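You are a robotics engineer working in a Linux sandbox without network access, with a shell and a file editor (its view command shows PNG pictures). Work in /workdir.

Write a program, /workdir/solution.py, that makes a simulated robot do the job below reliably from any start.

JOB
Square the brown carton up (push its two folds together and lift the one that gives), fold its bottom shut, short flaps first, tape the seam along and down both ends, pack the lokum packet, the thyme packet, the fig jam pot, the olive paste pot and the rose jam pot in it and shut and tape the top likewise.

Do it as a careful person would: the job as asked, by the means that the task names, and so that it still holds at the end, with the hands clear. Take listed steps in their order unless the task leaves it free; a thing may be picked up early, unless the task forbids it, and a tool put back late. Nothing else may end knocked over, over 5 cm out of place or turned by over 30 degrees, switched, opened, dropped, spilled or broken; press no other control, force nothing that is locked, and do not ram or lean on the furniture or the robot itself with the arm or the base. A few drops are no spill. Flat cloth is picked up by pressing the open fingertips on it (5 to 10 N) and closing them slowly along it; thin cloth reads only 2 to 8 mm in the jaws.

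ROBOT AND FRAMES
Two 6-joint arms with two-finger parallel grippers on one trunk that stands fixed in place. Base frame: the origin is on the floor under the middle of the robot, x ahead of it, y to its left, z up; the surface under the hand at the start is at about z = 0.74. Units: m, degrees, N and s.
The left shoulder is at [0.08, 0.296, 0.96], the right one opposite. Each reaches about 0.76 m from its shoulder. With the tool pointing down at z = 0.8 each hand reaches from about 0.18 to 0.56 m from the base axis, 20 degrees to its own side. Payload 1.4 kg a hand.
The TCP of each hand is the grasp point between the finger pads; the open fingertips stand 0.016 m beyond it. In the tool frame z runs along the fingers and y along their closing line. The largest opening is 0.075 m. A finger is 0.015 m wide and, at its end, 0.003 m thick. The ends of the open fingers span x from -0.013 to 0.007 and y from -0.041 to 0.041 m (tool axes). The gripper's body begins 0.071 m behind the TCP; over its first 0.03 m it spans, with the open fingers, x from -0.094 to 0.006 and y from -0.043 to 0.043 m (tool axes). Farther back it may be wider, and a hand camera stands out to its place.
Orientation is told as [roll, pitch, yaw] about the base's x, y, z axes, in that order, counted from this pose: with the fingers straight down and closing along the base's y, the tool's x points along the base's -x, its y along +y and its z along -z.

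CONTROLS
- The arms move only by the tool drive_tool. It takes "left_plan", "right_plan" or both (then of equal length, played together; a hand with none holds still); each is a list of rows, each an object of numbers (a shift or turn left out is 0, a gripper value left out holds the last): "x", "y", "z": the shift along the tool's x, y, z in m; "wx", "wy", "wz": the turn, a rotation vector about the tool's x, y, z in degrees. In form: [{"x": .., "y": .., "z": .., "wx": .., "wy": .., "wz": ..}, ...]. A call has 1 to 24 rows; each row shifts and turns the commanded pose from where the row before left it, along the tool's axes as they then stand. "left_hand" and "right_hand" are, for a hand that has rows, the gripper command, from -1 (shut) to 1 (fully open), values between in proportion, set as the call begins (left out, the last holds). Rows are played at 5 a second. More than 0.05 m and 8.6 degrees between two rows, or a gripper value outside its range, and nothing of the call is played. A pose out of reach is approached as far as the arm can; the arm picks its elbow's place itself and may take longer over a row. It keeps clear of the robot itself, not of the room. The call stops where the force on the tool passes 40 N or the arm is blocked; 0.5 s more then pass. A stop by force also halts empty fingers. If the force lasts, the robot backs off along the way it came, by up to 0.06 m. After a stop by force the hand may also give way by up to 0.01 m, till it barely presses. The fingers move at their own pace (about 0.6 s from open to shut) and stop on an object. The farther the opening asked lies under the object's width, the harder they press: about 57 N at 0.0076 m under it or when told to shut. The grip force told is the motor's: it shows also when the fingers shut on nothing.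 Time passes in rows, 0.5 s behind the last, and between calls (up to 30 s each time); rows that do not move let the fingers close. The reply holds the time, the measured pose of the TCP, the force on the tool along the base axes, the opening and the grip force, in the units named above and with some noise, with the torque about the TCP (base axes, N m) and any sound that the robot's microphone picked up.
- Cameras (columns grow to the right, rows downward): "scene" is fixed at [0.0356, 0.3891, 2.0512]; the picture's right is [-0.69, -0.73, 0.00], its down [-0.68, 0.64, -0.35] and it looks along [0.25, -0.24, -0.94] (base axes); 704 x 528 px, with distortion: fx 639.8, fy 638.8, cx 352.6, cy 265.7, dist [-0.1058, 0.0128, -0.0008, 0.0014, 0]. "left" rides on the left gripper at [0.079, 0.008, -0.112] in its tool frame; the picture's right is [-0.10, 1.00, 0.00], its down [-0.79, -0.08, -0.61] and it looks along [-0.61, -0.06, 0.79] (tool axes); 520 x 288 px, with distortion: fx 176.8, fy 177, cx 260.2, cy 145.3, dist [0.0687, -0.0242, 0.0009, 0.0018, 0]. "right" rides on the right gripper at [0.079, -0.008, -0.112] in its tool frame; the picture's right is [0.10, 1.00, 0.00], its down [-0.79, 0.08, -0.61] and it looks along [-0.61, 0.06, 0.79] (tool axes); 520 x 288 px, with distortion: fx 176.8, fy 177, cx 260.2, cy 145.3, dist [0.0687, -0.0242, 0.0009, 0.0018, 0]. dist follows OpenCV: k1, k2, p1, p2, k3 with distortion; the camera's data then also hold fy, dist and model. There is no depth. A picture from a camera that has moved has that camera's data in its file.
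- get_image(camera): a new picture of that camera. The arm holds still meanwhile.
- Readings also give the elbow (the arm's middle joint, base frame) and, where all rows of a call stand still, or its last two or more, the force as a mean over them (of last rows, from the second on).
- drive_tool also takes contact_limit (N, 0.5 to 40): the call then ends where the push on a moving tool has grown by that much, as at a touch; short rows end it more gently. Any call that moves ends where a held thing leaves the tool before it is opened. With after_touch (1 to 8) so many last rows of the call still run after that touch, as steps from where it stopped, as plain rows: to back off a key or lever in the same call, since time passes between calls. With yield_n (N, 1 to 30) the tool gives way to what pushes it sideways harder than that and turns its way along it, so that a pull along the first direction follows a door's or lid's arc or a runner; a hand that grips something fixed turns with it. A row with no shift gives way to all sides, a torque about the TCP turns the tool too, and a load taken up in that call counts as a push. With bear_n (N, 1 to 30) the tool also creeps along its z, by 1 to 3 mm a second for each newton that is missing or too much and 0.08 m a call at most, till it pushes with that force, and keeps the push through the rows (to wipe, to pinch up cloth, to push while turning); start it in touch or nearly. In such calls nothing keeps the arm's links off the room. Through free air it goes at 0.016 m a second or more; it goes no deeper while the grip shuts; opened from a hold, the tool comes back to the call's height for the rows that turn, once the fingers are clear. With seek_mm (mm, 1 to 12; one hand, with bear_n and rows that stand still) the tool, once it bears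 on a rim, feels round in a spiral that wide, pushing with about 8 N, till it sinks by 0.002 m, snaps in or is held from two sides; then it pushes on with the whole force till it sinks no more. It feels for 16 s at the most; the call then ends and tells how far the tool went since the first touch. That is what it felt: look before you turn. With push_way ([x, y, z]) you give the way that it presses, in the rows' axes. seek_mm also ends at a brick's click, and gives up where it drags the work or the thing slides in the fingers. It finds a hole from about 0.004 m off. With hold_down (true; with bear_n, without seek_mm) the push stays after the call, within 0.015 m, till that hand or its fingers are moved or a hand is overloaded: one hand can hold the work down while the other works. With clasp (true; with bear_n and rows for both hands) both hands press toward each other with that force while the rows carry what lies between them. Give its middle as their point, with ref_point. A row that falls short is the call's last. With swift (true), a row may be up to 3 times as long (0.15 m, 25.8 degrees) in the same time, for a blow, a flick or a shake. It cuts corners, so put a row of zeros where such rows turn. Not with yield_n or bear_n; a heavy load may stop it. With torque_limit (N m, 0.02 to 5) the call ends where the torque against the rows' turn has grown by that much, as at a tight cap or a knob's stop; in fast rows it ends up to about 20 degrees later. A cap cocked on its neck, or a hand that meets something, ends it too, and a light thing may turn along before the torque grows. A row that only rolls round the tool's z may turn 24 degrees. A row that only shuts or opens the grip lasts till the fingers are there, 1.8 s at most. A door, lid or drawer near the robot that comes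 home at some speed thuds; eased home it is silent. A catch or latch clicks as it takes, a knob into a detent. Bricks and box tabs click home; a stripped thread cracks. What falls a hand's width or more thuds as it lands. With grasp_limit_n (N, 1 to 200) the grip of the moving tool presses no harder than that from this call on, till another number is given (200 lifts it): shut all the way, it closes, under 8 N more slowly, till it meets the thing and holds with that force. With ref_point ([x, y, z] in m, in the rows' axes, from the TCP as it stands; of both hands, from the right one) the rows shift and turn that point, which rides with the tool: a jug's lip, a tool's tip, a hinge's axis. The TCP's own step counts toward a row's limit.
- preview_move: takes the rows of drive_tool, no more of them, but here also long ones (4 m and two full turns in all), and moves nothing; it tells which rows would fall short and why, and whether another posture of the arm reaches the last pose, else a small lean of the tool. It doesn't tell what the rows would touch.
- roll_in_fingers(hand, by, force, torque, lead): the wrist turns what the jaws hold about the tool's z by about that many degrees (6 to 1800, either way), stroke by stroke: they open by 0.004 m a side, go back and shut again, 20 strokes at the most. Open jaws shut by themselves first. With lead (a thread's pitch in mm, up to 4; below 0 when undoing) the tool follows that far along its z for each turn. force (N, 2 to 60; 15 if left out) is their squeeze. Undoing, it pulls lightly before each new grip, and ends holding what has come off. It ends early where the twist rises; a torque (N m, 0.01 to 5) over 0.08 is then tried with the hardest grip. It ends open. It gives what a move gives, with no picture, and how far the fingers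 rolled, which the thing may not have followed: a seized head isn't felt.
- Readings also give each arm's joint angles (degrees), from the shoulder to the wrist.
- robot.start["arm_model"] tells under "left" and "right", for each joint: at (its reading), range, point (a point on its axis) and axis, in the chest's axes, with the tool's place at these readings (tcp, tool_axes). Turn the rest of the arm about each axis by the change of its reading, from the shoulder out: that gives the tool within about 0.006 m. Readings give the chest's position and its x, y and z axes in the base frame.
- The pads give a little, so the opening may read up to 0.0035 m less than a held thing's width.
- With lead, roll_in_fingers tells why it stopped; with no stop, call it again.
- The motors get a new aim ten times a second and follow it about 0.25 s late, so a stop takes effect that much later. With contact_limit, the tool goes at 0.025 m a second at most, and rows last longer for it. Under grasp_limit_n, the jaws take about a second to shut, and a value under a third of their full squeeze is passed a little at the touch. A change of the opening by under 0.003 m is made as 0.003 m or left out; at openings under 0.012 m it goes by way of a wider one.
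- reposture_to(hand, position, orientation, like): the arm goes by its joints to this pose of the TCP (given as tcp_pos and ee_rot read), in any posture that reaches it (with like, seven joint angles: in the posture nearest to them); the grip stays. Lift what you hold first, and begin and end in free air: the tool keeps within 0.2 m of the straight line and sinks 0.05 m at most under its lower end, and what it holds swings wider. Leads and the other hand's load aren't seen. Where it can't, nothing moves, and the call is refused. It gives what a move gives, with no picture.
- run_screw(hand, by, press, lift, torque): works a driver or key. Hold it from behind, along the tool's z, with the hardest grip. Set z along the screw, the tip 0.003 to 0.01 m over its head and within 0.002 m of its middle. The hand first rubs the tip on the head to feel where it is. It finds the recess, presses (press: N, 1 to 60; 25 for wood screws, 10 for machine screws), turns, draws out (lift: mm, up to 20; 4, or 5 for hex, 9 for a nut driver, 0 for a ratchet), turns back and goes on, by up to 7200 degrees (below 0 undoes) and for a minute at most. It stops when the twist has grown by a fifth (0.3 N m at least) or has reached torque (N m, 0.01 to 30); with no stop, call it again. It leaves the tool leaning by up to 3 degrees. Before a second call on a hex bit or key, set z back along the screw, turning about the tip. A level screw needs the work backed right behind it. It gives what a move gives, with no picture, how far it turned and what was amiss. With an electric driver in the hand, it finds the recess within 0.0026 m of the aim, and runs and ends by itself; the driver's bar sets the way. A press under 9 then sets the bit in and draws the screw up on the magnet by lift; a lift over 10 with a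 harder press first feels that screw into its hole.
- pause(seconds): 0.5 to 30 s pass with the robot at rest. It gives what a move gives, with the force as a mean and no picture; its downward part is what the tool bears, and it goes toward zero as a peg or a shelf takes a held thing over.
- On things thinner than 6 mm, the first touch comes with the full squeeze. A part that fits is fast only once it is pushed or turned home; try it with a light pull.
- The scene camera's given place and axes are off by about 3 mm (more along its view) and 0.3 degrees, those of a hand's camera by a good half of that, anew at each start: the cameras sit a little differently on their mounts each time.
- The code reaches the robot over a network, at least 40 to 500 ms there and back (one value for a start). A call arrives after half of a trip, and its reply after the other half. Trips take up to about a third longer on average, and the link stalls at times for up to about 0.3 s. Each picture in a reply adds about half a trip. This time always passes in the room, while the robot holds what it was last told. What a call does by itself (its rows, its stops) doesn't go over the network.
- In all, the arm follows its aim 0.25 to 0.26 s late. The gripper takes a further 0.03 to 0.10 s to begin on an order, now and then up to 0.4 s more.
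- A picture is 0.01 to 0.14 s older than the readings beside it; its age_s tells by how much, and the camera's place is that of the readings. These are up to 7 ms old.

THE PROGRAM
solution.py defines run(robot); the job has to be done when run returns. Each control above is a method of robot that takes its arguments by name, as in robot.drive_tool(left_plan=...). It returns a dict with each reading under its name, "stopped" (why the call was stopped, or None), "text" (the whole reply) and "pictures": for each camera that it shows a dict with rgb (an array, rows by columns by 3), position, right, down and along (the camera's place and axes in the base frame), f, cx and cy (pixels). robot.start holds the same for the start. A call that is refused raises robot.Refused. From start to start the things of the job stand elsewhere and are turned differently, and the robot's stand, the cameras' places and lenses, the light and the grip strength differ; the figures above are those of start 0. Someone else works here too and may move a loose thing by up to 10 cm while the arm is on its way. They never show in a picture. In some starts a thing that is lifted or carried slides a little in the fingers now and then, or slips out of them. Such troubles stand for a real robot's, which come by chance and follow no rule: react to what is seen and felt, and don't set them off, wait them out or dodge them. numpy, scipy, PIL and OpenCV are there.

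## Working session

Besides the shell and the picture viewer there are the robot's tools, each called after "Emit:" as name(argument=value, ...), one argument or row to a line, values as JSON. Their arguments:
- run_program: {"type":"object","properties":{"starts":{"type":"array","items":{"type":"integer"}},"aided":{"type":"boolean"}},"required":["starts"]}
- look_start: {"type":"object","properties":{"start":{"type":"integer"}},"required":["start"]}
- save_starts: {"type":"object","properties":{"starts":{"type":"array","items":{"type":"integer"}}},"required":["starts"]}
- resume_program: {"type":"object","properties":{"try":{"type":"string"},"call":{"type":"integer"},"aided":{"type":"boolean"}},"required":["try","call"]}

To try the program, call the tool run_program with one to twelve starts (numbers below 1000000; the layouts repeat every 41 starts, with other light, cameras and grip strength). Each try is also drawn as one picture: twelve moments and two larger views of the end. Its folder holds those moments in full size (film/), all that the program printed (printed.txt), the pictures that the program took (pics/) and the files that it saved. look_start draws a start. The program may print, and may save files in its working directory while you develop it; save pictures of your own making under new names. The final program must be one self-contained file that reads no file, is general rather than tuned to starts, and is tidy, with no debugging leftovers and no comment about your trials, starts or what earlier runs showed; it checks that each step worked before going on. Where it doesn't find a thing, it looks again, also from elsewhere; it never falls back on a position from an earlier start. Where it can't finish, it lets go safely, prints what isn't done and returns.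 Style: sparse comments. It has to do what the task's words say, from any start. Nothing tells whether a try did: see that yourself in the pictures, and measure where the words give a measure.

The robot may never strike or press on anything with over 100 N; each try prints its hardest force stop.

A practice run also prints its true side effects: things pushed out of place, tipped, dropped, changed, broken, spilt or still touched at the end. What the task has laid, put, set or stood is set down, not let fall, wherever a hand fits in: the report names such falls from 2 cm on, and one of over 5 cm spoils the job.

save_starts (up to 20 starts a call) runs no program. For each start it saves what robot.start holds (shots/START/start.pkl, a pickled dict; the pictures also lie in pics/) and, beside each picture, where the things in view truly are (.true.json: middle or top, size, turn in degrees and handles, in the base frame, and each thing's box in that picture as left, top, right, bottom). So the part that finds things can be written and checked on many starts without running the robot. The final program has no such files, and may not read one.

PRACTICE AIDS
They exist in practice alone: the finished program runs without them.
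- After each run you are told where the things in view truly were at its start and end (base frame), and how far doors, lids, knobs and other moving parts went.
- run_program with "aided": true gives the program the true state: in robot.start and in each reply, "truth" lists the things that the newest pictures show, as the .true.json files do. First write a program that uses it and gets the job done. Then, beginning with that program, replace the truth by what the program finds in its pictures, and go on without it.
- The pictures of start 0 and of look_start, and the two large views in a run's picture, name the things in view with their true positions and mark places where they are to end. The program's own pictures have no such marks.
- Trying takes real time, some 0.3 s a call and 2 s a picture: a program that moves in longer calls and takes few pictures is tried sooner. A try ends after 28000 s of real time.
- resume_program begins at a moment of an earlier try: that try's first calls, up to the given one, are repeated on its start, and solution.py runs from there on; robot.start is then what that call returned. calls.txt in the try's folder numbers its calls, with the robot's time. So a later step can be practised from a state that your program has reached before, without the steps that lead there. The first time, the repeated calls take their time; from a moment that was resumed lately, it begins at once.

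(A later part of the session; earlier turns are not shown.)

```bash
cd /workdir; ls; wc -l *.py
```

```text
__pycache__
base.py
cal
carton.py
carton_old.py
core.py
dev.py
devjob.py
dry.py
ed.py
eyes.py
fitflat.py
harness.py
job.py
kin.py
lab.py
layouts.pkl
lg.sh
lq.sh
old
pics
plan.py
pn.py
poseerr.pkl
pv.py
room.py
runs
shots
sight.py
solution.py
start0
steps.py
t
t.py
table.py
truecam.py
v
work.py
   140 base.py
    59 carton.py
    31 carton_old.py
   397 core.py
    41 dev.py
   110 devjob.py
    68 dry.py
     4 ed.py
   133 eyes.py
    63 fitflat.py
    63 harness.py
   481 job.py
    26 kin.py
   121 lab.py
    97 plan.py
    17 pn.py
    20 pv.py
   171 room.py
   283 sight.py
     4 solution.py
   565 steps.py
    27 t.py
   220 table.py
    25 truecam.py
   254 work.py
  3420 total
```

```bash
cd /workdir; cat steps.py
```

```text
from table import *

# ---------------------------------------------------------------- the job

def finger_at(point, R, width):
    """The pose that has the end of the lower finger at the point."""
    return tip_at(point, R, V(-0.001, -np.sign(R[2, 1]) * (width / 2 + 0.002), 0.016))


def flap_push(hinge, tool, angle, force=0, gap=0, radius=0.058, along=0, way=1):
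    """The fingertips on a flap, to fold it in (way 1) or out (way -1). One that leans out is first pushed level."""
    face = hinge @ Pose(ry(angle) @ V(0, 0, FLAP), ry(max(angle, 0) if way > 0 else angle))
    return Aim(tip_at(face @ V(-CARD / 2 - way * (0.0065 + gap), along, radius - FLAP), tool), way * force * face.R[:, 0])


def flap_grip(carton, along, lean, flip):
    """The tool pinching the front flap."""
    flap = carton.hinge('front') @ Pose(R=ry(carton.flaps['front'] if carton.flaps['front'] > 12 else -3))
    return flap @ tip_at(V(-CARD / 2, along, FLAP - 0.025), rx(lean) @ rz(90 * flip) @ DOWN)


def gun_at(frame, y, z, lean, tilt=0):
    """The gun with its roller over the seam, its handle leaning the way it goes."""
    R = ry(tilt) @ -np.column_stack([V(0, sind(lean), cosd(lean)), V(0, cosd(lean), -sind(lean)), X])
    return frame @ Pose(V(0, y, z) - R @ ROLLER, R)


SIDE_GRIPS = {'left': (0.05, -45, -1), 'right': (-0.05, 40, 1)}
FLAP_GRIPS = {'left': list(product((0, 0.03), range(-60, -19, 10), [-1])), 'right': list(product((-0.04, 0, 0.04), range(-40, 41, 10), (1, -1)))}
OTHER = {'left': 'right', 'right': 'left'}
SHORT = {'left': 'near', 'right': 'far'}
# Across and along the carton, and the hand's lean.
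SLOTS = {'thyme packet': (0.029, 0.054, 3), 'lokum packet': (-0.029, 0.051, 3), 'fig jam pot': (0, -0.02, 15),
         'rose jam pot': (0.03, -0.064, 30), 'olive paste pot': (-0.03, -0.064, 30)}


class Job(Tidier):
    ledge, taped = 0.0045, False

    def pin(self):
        """Pins the edge of the flat carton's lower layer, which stands out a little. False if the finger missed it."""
        def at(x, z):
            return finger_at(self.carton.frame @ V(x, 0.068, z), self.carton.frame.R @ axes(V(sind(32), 0, -cosd(32)), x=Y), 0.002)

        def height():
            return (self.left.pose @ at(0, 0).inv() @ (self.carton.frame @ V(0, 0.068, 0)))[2] - TABLE

        self.approach('left', [0], lambda _: [at(-0.135, 0.045)], 0, self.see)
        self.reach('left', at(-0.14, 0.015))
        self.move('left', at(-0.138, 0), Aim(at(-0.138, 0), -10 * Z), speed=0.03, wait=1)
        table = height()
        z = table + 0.005
        self.move('left', Aim(at(-0.138, 0), -Z), at(-0.136, z), at(-0.123, z), speed=0.03, wait=1)
        hs = [height() - table]
        while height() < table + self.ledge and z < table + 0.016:
            z += 0.0012
            self.move('left', at(-0.122, z), wait=1)
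            hs.append(height() - table)
        self.move('left', at(-0.114, z), speed=0.03, wait=1)
        hs.append(height() - table)
        self.move('left', Aim(at(-0.114, z - 0.003), 2 * self.carton.frame.R[:, 0] - 10 * Z), speed=0.03, wait=1)
        layers = round((height() - table) / CARD)
        self.note('pin', table, *hs, height() - table)
        self.ledge -= 0.0013 * np.sign(layers - 1)
        return layers == 1

    def open_flat(self):
        """Lifts the far fold while the lower layer is pinned, and bends the walls well past square."""
        def under(y, z):
            return finger_at(frame @ V(-0.105, y, z), frame.R @ rz(np.interp(y, (-0.12, 0), (0, 15))) @ axes(Y - Z, x=-X), 0.075)

        def lift(angle, force):
            normal = V(0, sind(angle), cosd(angle))
            return Aim(under(*(V(0, -0.03, 0.0035) + 0.123 * V(0, -cosd(angle), sind(angle)) - 0.005 * normal)[1:]), force * frame.R @ normal)

        frame = self.carton.frame
        self.travel('right', under(-0.2, 0.06), 0.075)
        if pinned := self.pin():
            frame = self.carton.frame
            self.move('right', under(-0.2, 0.06), under(-0.195, 0.014), speed=0.08)
            self.move('right', Aim(under(-0.19, 0), -Z), Aim(under(-0.158, 0), frame.R[:, 1] - 0.5 * Z), speed=0.03, wait=1)
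            self.move('right', *[lift(angle, 2) for angle in (8, 17, 30)], speed=0.03)
            self.move('right', *[lift(angle, 2.5) for angle in range(45, 121, 15)], speed=0.06, wait=8)
            self.move('right', lift(100, 1), lift(80, 1), lift(60, 0), lift(40, 0), lift(40, 0).pose + frame.R @ V(-0.02, -0.05, 0.05), speed=0.07)
            self.carton = self.carton.but(angle=55, keep='front')
        pose = self.left.aim.pose
        self.move('left', pose, pose + frame.R @ V(-0.02, 0, 0.015), pose + frame.R @ V(-0.05, 0.04, 0.1), speed=0.1)
        self.see(loose=['angle'] if pinned else [])

    def stand_up(self):
        """Hooks the upper flap of the lying carton, pinches it and stands the carton up by it."""
        def at(frame, point, pitch, width=0):
            R = ry(pitch) @ axes(V(cosd(3), sind(3), 0), y=-Z)
            return frame @ tip_at(point + 0.026 * ry(pitch)[:, 0], R, V(-0.003, width / 2, 0.016))

        def hook(raised, width=0, shift=(0, 0, 0)):
            edge = self.carton.hinge('back') @ V(-CARD / 2, 0, FLAP)
            point = tall * X + ry(raised) @ V(-tall, 0, edge[2] - TABLE)
            return at(on_table(*edge[:2], self.carton.place[2]), point + shift, 25, width)

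        tall = WALL + 2 * FLAP
        goal = on_table(self.fold_spot[0] + 0.025, self.fold_spot[1], 0)
        self.approach('right', [0], lambda _: [hook(0, 0.05, (-0.05, 0, -0.008))], 0.05, self.see)
        self.reach('right', hook(0, 0.05, (-0.05, 0, -0.008)))
        self.move('right', hook(0, 0.05, (0, 0, -0.008)), speed=0.06)
        self.move('right', hook(3, 0.022), hook(12, 0.022), speed=0.07, grip={'right': 0.022})
        self.move('right', hook(20), speed=0.07, grip={'right': 0}, wait=1, grasp_limit_n=200)
        if self.right.width < 0.001:
            raise Trouble('the flap of the lying carton is not to be taken')
        start, end = hook(20), at(goal, tall * Z, 84)
        upright = Carton('open', [*place_of(goal), self.carton.angle, 0, 0, 0, 0])
        self.or_else = [self.carton]
        self.carton = upright.but(upright.place + (goal.p + 0.018 * X - upright.hinge('back').p) * V(1, 1, 0))
        self.move('right', *[start.toward(end, t) + (0.008 + 0.03 * sind(180 * t) + 0.012 * (t < 1)) * Z for t in (0.25, 0.5, 0.75, 1)], wait=1)
        self.move('right', Aim(end, -1.0 * Z), speed=0.04, wait=1)
        self.move('right', end + 0.002 * Z, wait=1, grip={'right': 0.012})
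        self.rig.jaws('right', 0.045)
        self.move('right', end + V(-0.015, 0, 0.045), end + V(-0.04, -0.15, 0.04))
        self.see(loose=['angle'])

    def square_up(self):
        for _ in range(9):
            if self.carton.stance != 'lying':
                return
            if self.carton.angle < 40:
                self.place_flat()
                self.open_flat()
            else:
                self.park('left')
                self.stand_up()
        raise Trouble('the flat carton does not open')

    def flap_aims(self, goal, grip):
        poses = [flap_grip(self.carton.but(place), *grip) for place in (self.carton.place, self.carton.place if goal is None else goal)]
        return [back(poses[0], 0.025) + 0.03 * Z, *poses, back(poses[1], 0.025) + 0.03 * Z]

    def take_flap(self, hand, grips, goal=None):
        """Pinches the front flap, in a way that reaches the goal too."""
        aims = partial(self.flap_aims, goal)
        for _ in range(3):
            grip = self.approach(hand, grips, aims, 0.04, self.see, cost=lambda grip: 0.1 * abs(grip[1]) + 100 * abs(grip[0]))
            self.move(hand, *aims(grip)[:2], speed=0.08)
            if self.rig.jaws(hand, 0, 40) > 0.001:
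                self.move(hand, Aim(aims(grip)[1], -1.5 * Z))
                return grip
            self.leave_flap(hand)
        raise Trouble('the front flap is not to be taken')

    def leave_flap(self, hand):
        pose = self.arms[hand].aim.pose
        self.move(hand, pose)
        self.rig.jaws(hand, 0.035)
        self.move(hand, back(pose, 0.025) + 0.03 * Z, speed=0.1)

    def lead(self, hand, grip, goal):
        """Slides the carton to a place by the flap that the hand holds."""
        way = [self.carton.but(place) for place in np.linspace(self.carton.place, goal, 4)]
        self.follow(0.09, **{hand: [Aim(flap_grip(carton, *grip), -1.5 * Z) for carton in way[1:] + way[-1:]]})
        self.carton = way[-1]

    def is_at(self, place, slack=1):
        miss = place - self.carton.place
        return np.hypot(*miss[:2]) < 0.01 * slack and abs(miss[2]) < 3 * slack

    def shift(self, goal, slack=1):
        """Slides the standing carton to a place, with as many grips as that takes."""
        def handy(choice):
            hand, aims = choice[1], partial(self.flap_aims, self.carton.place + choice[0] * miss)
            return max(self.margin(hand, aims(grip), 0.04, self.space(skip=['carton'])) for grip in FLAP_GRIPS[hand])

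        for attempt in range(6):
            if self.is_at(goal, slack + 0.3 * attempt):
                return
            miss = goal - self.carton.place
            share, hand = max(product((1, 0.5, 0.25), SIDE), key=lambda choice: min(handy(choice), 10))
            stage = self.carton.place + share * miss
            self.park(OTHER[hand])
            self.lead(hand, self.take_flap(hand, FLAP_GRIPS[hand], stage), stage)
            self.leave_flap(hand)
            self.see('scene', hand)
        raise Trouble('the carton does not get to its place')

    def fold_short(self, hand):
        """Pushes a short flap in with both open fingers, which squares the walls too, and creases it."""
        def push(angle, force=0, gap=0):
            hinge = square.hinge(wall)
            lean, spin = np.interp(angle, (0, 120, 150), ((45, 34, 27), (32, 25, 24))[hand == 'right']), (3, 8)[hand == 'right']
            tool = turn(SIDE[hand] * spin * hinge.R @ ry(angle)[:, 0]) @ hinge.R @ leaning(0, lean)
            radius, along = np.interp(angle, (0, 90), (0.051, 0.058)), -SIDE[hand] * np.interp(angle, (30, 75), (0.012, 0.002))
            return flap_push(hinge, tool, angle, force, gap, radius, along)

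        wall = SHORT[hand]
        for _ in range(3):
            square, start = self.carton.but(angle=90, keep='front'), np.clip(self.carton.flaps[wall] - 15, 0, 40)
            gap = 0.025 + 0.1 * max(0, cosd(self.carton.angle) / sind(self.carton.angle)) * (hand == 'right')
            self.travel(hand, push(start, 0, gap), 0.075)
            self.move(hand, push(start, 0, gap - 0.02), push(start, 2), *[push(angle, 4.5) for angle in (15, 30, 45) if angle > start], speed=0.06)
            self.move(hand, *[push(angle, 4.5) for angle in range(60, 121, 15)], speed=0.06, grip={hand: 0.05})
            self.sweep({hand: push}, (130, 138, 144, 144), lambda _: 5, 7.5)
            self.note('crease', wall)
            self.robot.pause(seconds=15)
            self.move(hand, *map(push, (120, 100, 80)), push(50, 0, 0.02), push(50, 0, 0.02).pose + 0.03 * SIDE[hand] * square.frame.R[:, 1] + 0.04 * Z, speed=0.1)
            self.carton = square.but(**{wall: 88})
            self.see(loose=['angle', wall])
            if self.carton.flaps[wall] > 70:
                return
        raise Trouble(f'the {wall} short flap does not stay folded')

    def bend_long(self, wall, most, lean, dwell):
        """Folds a long flap by its corner, pressing down so that the carton stays, and lets the crease set."""
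        def at(angle, force=0, out=0):
            flap = self.carton.hinge(wall) @ Pose(R=ry(angle))
            return Aim(back(flap @ tip_at(V(-CARD / 2, 0.076 * side, 0.053), rx(-lean * side) @ rz(-90 * side) @ DOWN), out), -force * Z)

        side, rest = 1 if wall == 'front' else -1, 0.56 * most
        for _ in range(4):
            self.approach('left', [0], lambda _: [at(self.carton.flaps[wall], out=0.045)], 0.035, lambda: self.see('scene', 'left'))
            angle = self.carton.flaps[wall]
            self.move('left', at(angle, out=0.045), at(angle), speed=0.07, wait=1)
            if self.rig.jaws('left', 0, 200) > 0.001:
                self.move('left', at(angle, 7), *[at(step, 7) for step in range(most % 13, most + 1, 13) if step > angle], speed=0.06, spin=25)
                self.note('crease', wall)
                self.robot.pause(seconds=dwell)
                self.move('left', at((most + rest) / 2, 4), at(angle := rest))
            self.rig.jaws('left', 0.03)
            self.move('left', at(angle, out=0.05), speed=0.08)
            self.carton = self.carton.but(**{wall: 0.92 * angle})
            self.see('scene', 'left', loose=[wall])
            if self.carton.flaps[wall] > rest - 12:
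                return
        raise Trouble(f'the {wall} long flap does not bend')

    def fold_back_flap(self):
        """The right hand holds both short flaps down till the back flap lies on them."""
        def push(angle, force=0, gap=0):
            tool = self.carton.frame.R @ leaning(-145, 55) @ rz(-70)
            return flap_push(self.carton.hinge('back'), tool, angle, force, gap, np.interp(angle, (25, 88), (0.062, 0.049)), -0.005)

        def hold(up, force=0, aside=0):
            return Aim(self.carton.frame @ tip_at(V(-0.043 - 0.1 * max(up, 0), -aside, self.carton.rim + up), leaning(0, 14)), -force * Z)

        self.approach('right', [0], lambda _: [hold(0.085, aside=0.008)], 0.075, lambda: self.see('scene', 'right'))
        self.reach('right', hold(0.04, aside=0.008).pose, speed=0.08)
        self.move('right', hold(0.012, 1), hold(-0.009, 3.5), speed=0.05)
        self.carton = self.carton.but(far=96, near=96)
        if self.carton.flaps['back'] < 18:
            self.bend_long('back', 52, 63, 1)
        start = self.carton.flaps['back']
        self.approach('left', [0], lambda _: [push(start - 2, 0, 0.02)], 0, lambda: self.see('scene', 'left'))
        self.move('left', push(start - 2, 0, 0.02), push(start), speed=0.05)
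        angles = [angle for angle in (36, 50, 65, 78, 88, 88) if angle > start]
        if self.sweep({'left': push}, angles, lambda angle: np.interp(angle, (25, 55, 90), (0, 4, 6.5)), 10, {'right': hold(-0.009, 3.5)}):
            self.move('left', push(89, 10))
        self.note('crease', 'back')
        self.move('right', hold(0), hold(0.085), speed=0.1)
        self.carton = self.carton.but(back=89, far=90, near=90)
        self.park('right')
        self.robot.pause(seconds=6)
        self.move('left', push(75), push(50), push(35), push(30, 0, 0.03), speed=0.08)
        self.carton = self.carton.but(back=52)
        self.see('scene', 'left', loose=['back'])

    def fold_bottom_shorts(self):
        """One hand holds the carton by its front flap while the other folds."""
        if self.carton.flaps['far'] < 60:
            goal = self.carton.place + self.fold_spot - self.carton.but(angle=90, keep='front').place
< truncated lines 267-299 >
...al = next(filter(handy, self.spots('tape gun', range(-30, 91, 10), ())), None)
                if goal is None:
                    raise Trouble('there is no room to turn the tape gun')
                self.slide_gun(goal)
            self.travel('right', aims(0)[0], 0.06)
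            self.locate('tape gun', 'right')
            if min(map(self.right.room, aims(0))) < 5 or aims(0)[0].gap(self.right.aim.pose)[0] > 0.02:
                continue
            self.reach('right', aims(0)[0])
            self.reach('right', aims(0)[1], speed=0.08)
            if 0.018 < self.rig.jaws('right', 0, 200) < 0.027:
                self.right.load, self.held['right'] = (4.5, TAPING_GRIP.inv() @ V(0.02, -0.005, 0)), placed(TAPING_GRIP.inv(), GUN_BALLS)
                self.move('right', aims(0)[1] + 0.1 * Z, speed=0.08)
                self.gun_rest = self.places.pop('tape gun')
                return
            self.rig.jaws('right', 0.06)
            self.move('right', aims(0)[0])
        raise Trouble('the tape gun is not to be taken')

    def lay_gun(self):
        pose = lying_gun(self.gun_rest) @ TAPING_GRIP
        self.travel('right', pose + 0.08 * Z)
        self.move('right', pose + 0.012 * Z, speed=0.1)
        self.move('right', pose, speed=0.03)
        self.right.load, self.held['right'], self.places['tape gun'] = None, NOTHING, self.gun_rest
        self.move('right', pose - 0.002 * Z, speed=0.03)
        self.rig.jaws('right', 0.06)
        self.move('right', pose + 0.07 * Z)

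    def hold_flaps(self):
        """Presses both long flaps down with the open left hand."""
        def press(angle, force):
            point = V(0, 0.05, self.carton.rim + CARD + 0.031 * cosd(angle) / sind(angle))
            return Aim(self.carton.frame @ tip_at(point, leaning(-90, 35)), -force * Z)

        self.approach('left', [0], lambda _: [press(45, 0).pose + 0.03 * Z], 0.075, lambda: self.see('scene', 'left'))
        self.move('left', press(45, 0), press(55, 2), press(70, 8), press(88, 14), speed=0.06, wait=1)
        self.carton = self.carton.but(front=89, back=89, near=90, far=90)
        self.see('scene', 'left')

    def run_tape(self):
        """Up the far wall, along the seam and down the near wall, where the blade cuts."""
        def roll(y, z, lean, ahead=0, down=0, tilt=0):
            return Aim(gun_at(frame, y, z, lean, tilt) @ TAPING_GRIP, frame.R @ V(0, ahead, -down), TAPING_GRIP.inv() @ ROLLER)

        def roller():
            return frame.inv() @ self.right.pose @ TAPING_GRIP.inv() @ ROLLER

        def hold(force, up=0, out=0):
            return Aim(frame @ tip_at(V(out, -0.025, top + up), leaning(-150, 52)), force * frame.R @ V(0, 0.2, -1))

        frame, top = self.carton.frame, self.carton.rim + CARD
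        level = top + 0.007
        self.travel('right', roll(-0.14, level + 0.02, -5))
        self.move('right', roll(-0.14, level + 0.02, -5), roll(-0.14, level - 0.07, -8), speed=0.08)
        self.move('right', roll(-0.118, level - 0.07, -8), roll(-0.118, level - 0.07, -8, 5), speed=0.04, wait=1)
        wall = roller()[1]
        self.note('gun wall', level - top, wall)
        self.follow(right=[roll(wall, level - depth, -6, 5) for depth in (0.06, 0.042, 0.03, 0.025)])
        wall = roller()[1]
        self.move('right', roll(wall, level - 0.025, -6), roll(wall - 0.004, level - 0.02, -5), roll(wall - 0.002, level + 0.004, -5),
                  roll(wall + 0.021, level + 0.004, -5), speed=0.04)
        self.follow(right=[roll(wall + 0.021, level, -5, 0, 0.01), roll(wall + 0.021, level, -5, 0, 5.5),
                           roll(wall + 0.04, level, 5, 0, 6), roll(wall + 0.06, level + 0.002, 15, 0, 6)])
        self.note('gun top')
        pose = self.left.aim.pose
        self.move('left', pose, pose + frame.R @ V(0, 0.01, 0.03))
        self.move('left', frame @ tip_at(V(0.12, 0.07, top + 0.06), leaning(-120, 55)), grip={'left': 0})
        for y, lean in ((-0.02, 28), (0.02, 42), (0.055, 55), (0.08, 62)):
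            self.follow(0.05, 1.5, right=[roll(y, roller()[2], lean, 0, 6)])
        self.move('left', hold(0, 0.04, 0.06), hold(0, 0.025, 0.015), hold(0, 0.008))
        self.move('left', hold(0), hold(14), speed=0.05)
        self.note('gun end')
        level = roller()[2]
        for y in np.arange(0.086, 0.14, 0.008):
            self.follow(drag=1.5, right=[roll(y, level, 65, 0, 4.8)])
            if roller()[2] < level - 0.012:
                break
        y = wall + 0.232
        for depth in np.arange(0.024, 0.06, 0.006):
            self.follow(drag=2.5, right=[roll(y + 0.005, level - depth, 66, tilt=3)])
            if roller()[2] < level - 0.025:
                break
        self.follow(drag=1.5, right=[roll(y, level - 0.03, 66, -2.5, tilt=3), roll(y, level - 0.032, 66, -5.5, tilt=3)])
        y = roller()[1]
        self.follow(drag=2.5, right=[roll(y, level - depth, 71 - 180 * depth, -6, tilt=depth * 120) for depth in (0.042, 0.054, 0.066)])
        self.note('gun down')
        self.follow(right=[roll(roller()[1], level - 0.066, lean, -4, tilt=8) for lean in (48, 33)])
        y = roller()[1]
        self.move('left', hold(9))
        self.move('right', roll(y, level - 0.06, 50, -2, tilt=5), roll(y + 0.006, level - 0.055, 55, tilt=3), speed=0.05)
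        self.move('left', hold(0), hold(0, 0.025, 0.015), hold(0, 0.04, 0.06), hold(0, 0.07, 0.1))
        self.move('right', roll(y + 0.025, level - 0.045, 50, tilt=3), roll(y + 0.03, level + 0.02, 45), speed=0.08)

    def check_tape(self):
        """Whether the tape lies along the seam and down both ends."""
        shares = {'top': tape_share(self.views('scene'), *tape_points(self.carton, 'top'))}
        for part, hand in (('top', 'left'), ('near', 'left'), ('far', 'right')):
            points, normal = tape_points(self.carton, part)
            for attempt in range(3):
                if shares.get(part) is None:
                    self.watch(hand, points, 0.26, self.eyes.place(hand, self.arms[hand].joints).p if attempt else None, normal)
                    shares[part] = tape_share(self.views(hand), points, normal)
        self.note('tape', shares)
        return all(share is None or share > 0.8 for share in shares.values())

    def tape(self):
        spot = self.tape_spots[self.carton.stance]
        if self.carton.flaps['front'] < 75:
            self.shift(spot, 2.3)
        elif not self.is_at(spot, 3):
            self.drag_shut(spot)
        self.take_gun()
        self.hold_flaps()
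        if not self.is_at(spot, 4):
            raise Trouble('the carton is not in its place for taping')
        self.run_tape()
        self.park('left')
        self.lay_gun()
        self.carton, self.or_else = self.carton.but(front=90, back=90), [self.carton.but(front=55, back=55)]
        self.see()
        self.taped = self.carton.flaps['front'] > 80
        if not self.check_tape():
            raise Trouble('the tape does not lie right')

    def drag_shut(self, goal):
        self.park('left')
        behind = -0.025 * unit(self.carton.frame.R.T @ ((goal - self.carton.place) * V(1, 1, 0)))
        self.drag(goal, self.carton.rim + CARD, [behind[:2]], (WIDE / 2, LONG / 2))

    def tip_over(self, force):
        """Lifts the carton between two fingertips beside its centre of weight, so that it swings a quarter turn. They grip only when nearly level."""
        def pivot(hand, option, y, z, gap=0, force=0):
            side, point = SIDE[hand], V(0, 0, 0.016)
            pose = tip_at(V(side * (WIDE / 2 + CARD + gap), y, z), leaning(90 + 90 * side + option[0], 78) @ rz(option[1]), point)
            return Aim(self.carton.frame @ pose, -side * force * self.carton.frame.R[:, 0], point)

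        def aims(hand, option):
            return [pivot(hand, option, *at) for at in ((y, z, 0.025), (y, z), (y - 0.02, top), (y - 0.02, 0.103, 0.025))]

        def both(*way, **options):
            self.rig.move(**{hand: [pivot(hand, chosen[hand], *at) for at in way] for hand in SIDE}, **options)
            self.note('tips', way[-1])

        def space():
            return self.space(skip=['carton'], more=[(self.carton.frame @ Pose((0, 0, 0.15)), V(WIDE / 2 - 0.002, LONG / 2 + 0.05, 0.16))])

        first = self.carton.stance == 'open'
        y, z, top = (0.04, 0.115, 0.2) if first else (0.057, 0.1035, 0.172)
        chosen, options = {}, list(product((0, 5, 10, 15, 20), (0, -15, 15)))
        if first and not all(self.choose(hand, options, partial(aims, hand), 0, space()) for hand in SIDE):
            self.drag_shut(self.turn_spot)
        for hand in SIDE:
            chosen[hand] = self.approach(hand, options, partial(aims, hand), 0, lambda: self.see('scene', hand), space=space(),
                                         cost=lambda option: 0.25 * abs(option[0] - 5) + 0.1 * abs(option[1]), ample=10)
        for hand in SIDE:
            self.reach(hand, pivot(hand, chosen[hand], y, z, 0.012).pose)
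        both((y, z, 0.002), (y, z, 0, force), speed=0.04, wait=1)
        both((y - 0.01, z + 0.04, 0, force), (y - 0.02, top, 0, force), speed=0.06, wait=10)
        both((y - 0.02, top - 0.05, 0, force), (y - 0.02, 0.103, 0, force), speed=0.05)
        both((y - 0.02, 0.103), (y - 0.02, 0.106, 0.025), speed=0.05)
        ends = (('tipped', 0.013), ('open', -0.02), ('sealed', 0.06)) if first else (('sealed', 0.037), ('tipped', -0.02))
        self.carton, *self.or_else = [Carton(stance, [*place_of(self.carton.frame @ Pose(along * Y))[:2], self.carton.place[2],
                                                      *((93, 0, 0, 0, 0) if stance == 'sealed' else (87, 90, 90, 90, 90))]) for stance, along in ends]
        self.see()

    def turn_over(self):
        for force in (5, 5, 4, 6, 3.5, 5):
            if self.carton.stance != 'sealed':
                self.tip_over(force)
        if self.carton.stance != 'sealed':
            raise Trouble('the carton does not turn over')
        self.taped = False

    def splay(self):
        """Bends the short flaps outward, to make room for the hand."""
        def push(hand, angle, force=0, gap=0):
            azimuth, leans = ((-90, (8, 0)), (-30, (12, 25)))[hand == 'right']
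            tool = self.carton.frame.R @ leaning(azimuth, np.interp(-angle, (0, 70), leans))
            return flap_push(self.carton.hinge(SHORT[hand]), tool, angle, force, gap, 0.056, way=-1)

        for hand in SIDE:
            self.approach(hand, [0], lambda _: [push(hand, 0, 0, 0.012).pose + 0.04 * Z], 0, lambda: self.see('scene', hand))
        self.rig.move(**{hand: [push(hand, 0, 0, 0.012).pose + 0.04 * Z, push(hand, 0, 0, 0.012), push(hand, 0)] for hand in SIDE}, speed=0.07)
        self.sweep({hand: partial(push, hand) for hand in SIDE}, range(-10, -71, -15), lambda angle: np.interp(-angle, (0, 20, 70), (0, 3, 4)), 7)
        self.robot.pause(seconds=6)
        self.rig.move(**{hand: [push(hand, -55), push(hand, -25), push(hand, -25).pose + 0.04 * Z] for hand in SIDE}, speed=0.1)
        self.carton = self.carton.but(near=-39, far=-39)
        self.see(loose=['near', 'far'])

    def pack_good(self, name):
        _, half, is_round = GOODS[name]
        across, along, lean = SLOTS[name]
        along -= 0.018 * (not is_round)

        def pick(option):
            pose = good_grip(name, self.places[name], *option)
            return [back(pose, 0.06), pose, pose + 0.06 * Z]

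        def put(x, y, z, lean):
            return self.carton.frame @ tip_at(V(x, y, z + 2 * half[2] - 0.011), ry(-400 * x) @ leaning(-90, lean), HOLD)

        width = 2 * half[1] + 0.024
        option = self.approach('left', good_grips(name, self.places[name]), pick, width, lambda: self.locate(name, 'left'),
                               space=self.space('left', (name, 'tray')), cost=lambda option: 0.3 * abs(option[1] - lean))
        self.reach('left', pick(option)[0])
        self.move('left', pick(option)[1], speed=0.07, wait=1)
        self.rig.jaws('left', 0, 12)
        self.move('left', pick(option)[2])
        if self.left.width < 2 * half[1] - 0.008:
            return False
        del self.places[name]
        self.held['left'] = np.array([[*HOLD + 0.012 * Z, 0.035]])
        self.travel('left', put(0, -0.03, 0.195, 25))
        self.see('scene', 'left')
        way = [put(0, -0.03, 0.195, 25), put(0, np.clip(along, -0.04, 0), 0.12, max(lean, 15)), put(0.8 * across, along, 0.062, lean)]
        self.move('left', *way, speed=0.08)
        self.reach('left', way[-1], 0.003)
        self.move('left', put(across, along, 0.02, lean), Aim(put(across, along, 0.013, lean), -Z), speed=0.05, wait=1)
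        self.note('put', name)
        self.rig.jaws('left', self.left.width + 0.012)
        self.held['left'] = NOTHING
        self.move('left', *way[::-1], speed=0.12)
        self.note('left', name)
        return True

    def pack(self):
        self.shift(self.pack_spot)
        self.splay()
        self.park('right')
        for name in SLOTS:
            if not any(self.pack_good(name) for _ in range(3)):
                raise Trouble(f'the {name} is not to be taken')

    def fold_top_shorts(self):
        def push(hand, angle, force=0, gap=0):
            lean = np.interp(angle, (-20, 40, 100, 145), (0, 38, 38, 30))
            tool = leaning(-90, lean) if hand == 'left' else ry(-12) @ rx(lean) @ leaning(55, 0)
            return flap_push(self.carton.hinge(SHORT[hand]), self.carton.frame.R @ tool, angle if hand == 'left' else min(angle, 122), force, gap, 0.053)

        start = min(self.carton.flaps['near'], self.carton.flaps['far'])
        for hand in SIDE:
            self.approach(hand, [0], lambda _: [push(hand, start, 0, 0.018)], 0, lambda: self.see('scene', hand))
        self.rig.move(**{hand: [push(hand, start, 0, 0.018), push(hand, start)] for hand in SIDE}, speed=0.06)
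        self.sweep({hand: partial(push, hand) for hand in SIDE}, [*np.arange(start + 12, 135, 18), 142, 150],
                   lambda angle: np.interp(angle - start, (0, 20, 130), (0, 3, 4.5)), 7)
        self.robot.pause(seconds=12)
        self.rig.move(**{hand: [*(push(hand, angle) for angle in (130, 110, 90)), push(hand, 60, 0, 0.01),
                                push(hand, 60, 0, 0.01).pose + 0.04 * Z + 0.02 * SIDE[hand] * self.carton.frame.R[:, 1]] for hand in SIDE}, speed=0.1)
        self.carton = self.carton.but(near=90, far=72)
        self.see(loose=['near', 'far'])

    def put_back(self):
        self.slide_gun(self.homes['tape gun'])
        home = Space([(on_table(*self.homes['tray']), BULK['tray'])])
        for shift in np.arange(0, 0.3, 0.02):
            goal = self.carton.place - shift * Y
            if home.clearance(box_balls(on_table(*goal), V(WIDE / 2, LONG / 2, 0.001), 0.012)).min() > 0.015:
                break
        if shift:
            self.drag_shut(goal)
        self.park('right')
        self.slide_tray(self.homes['tray'])
        self.park('left')

    def note(self, *words):
        pass
```

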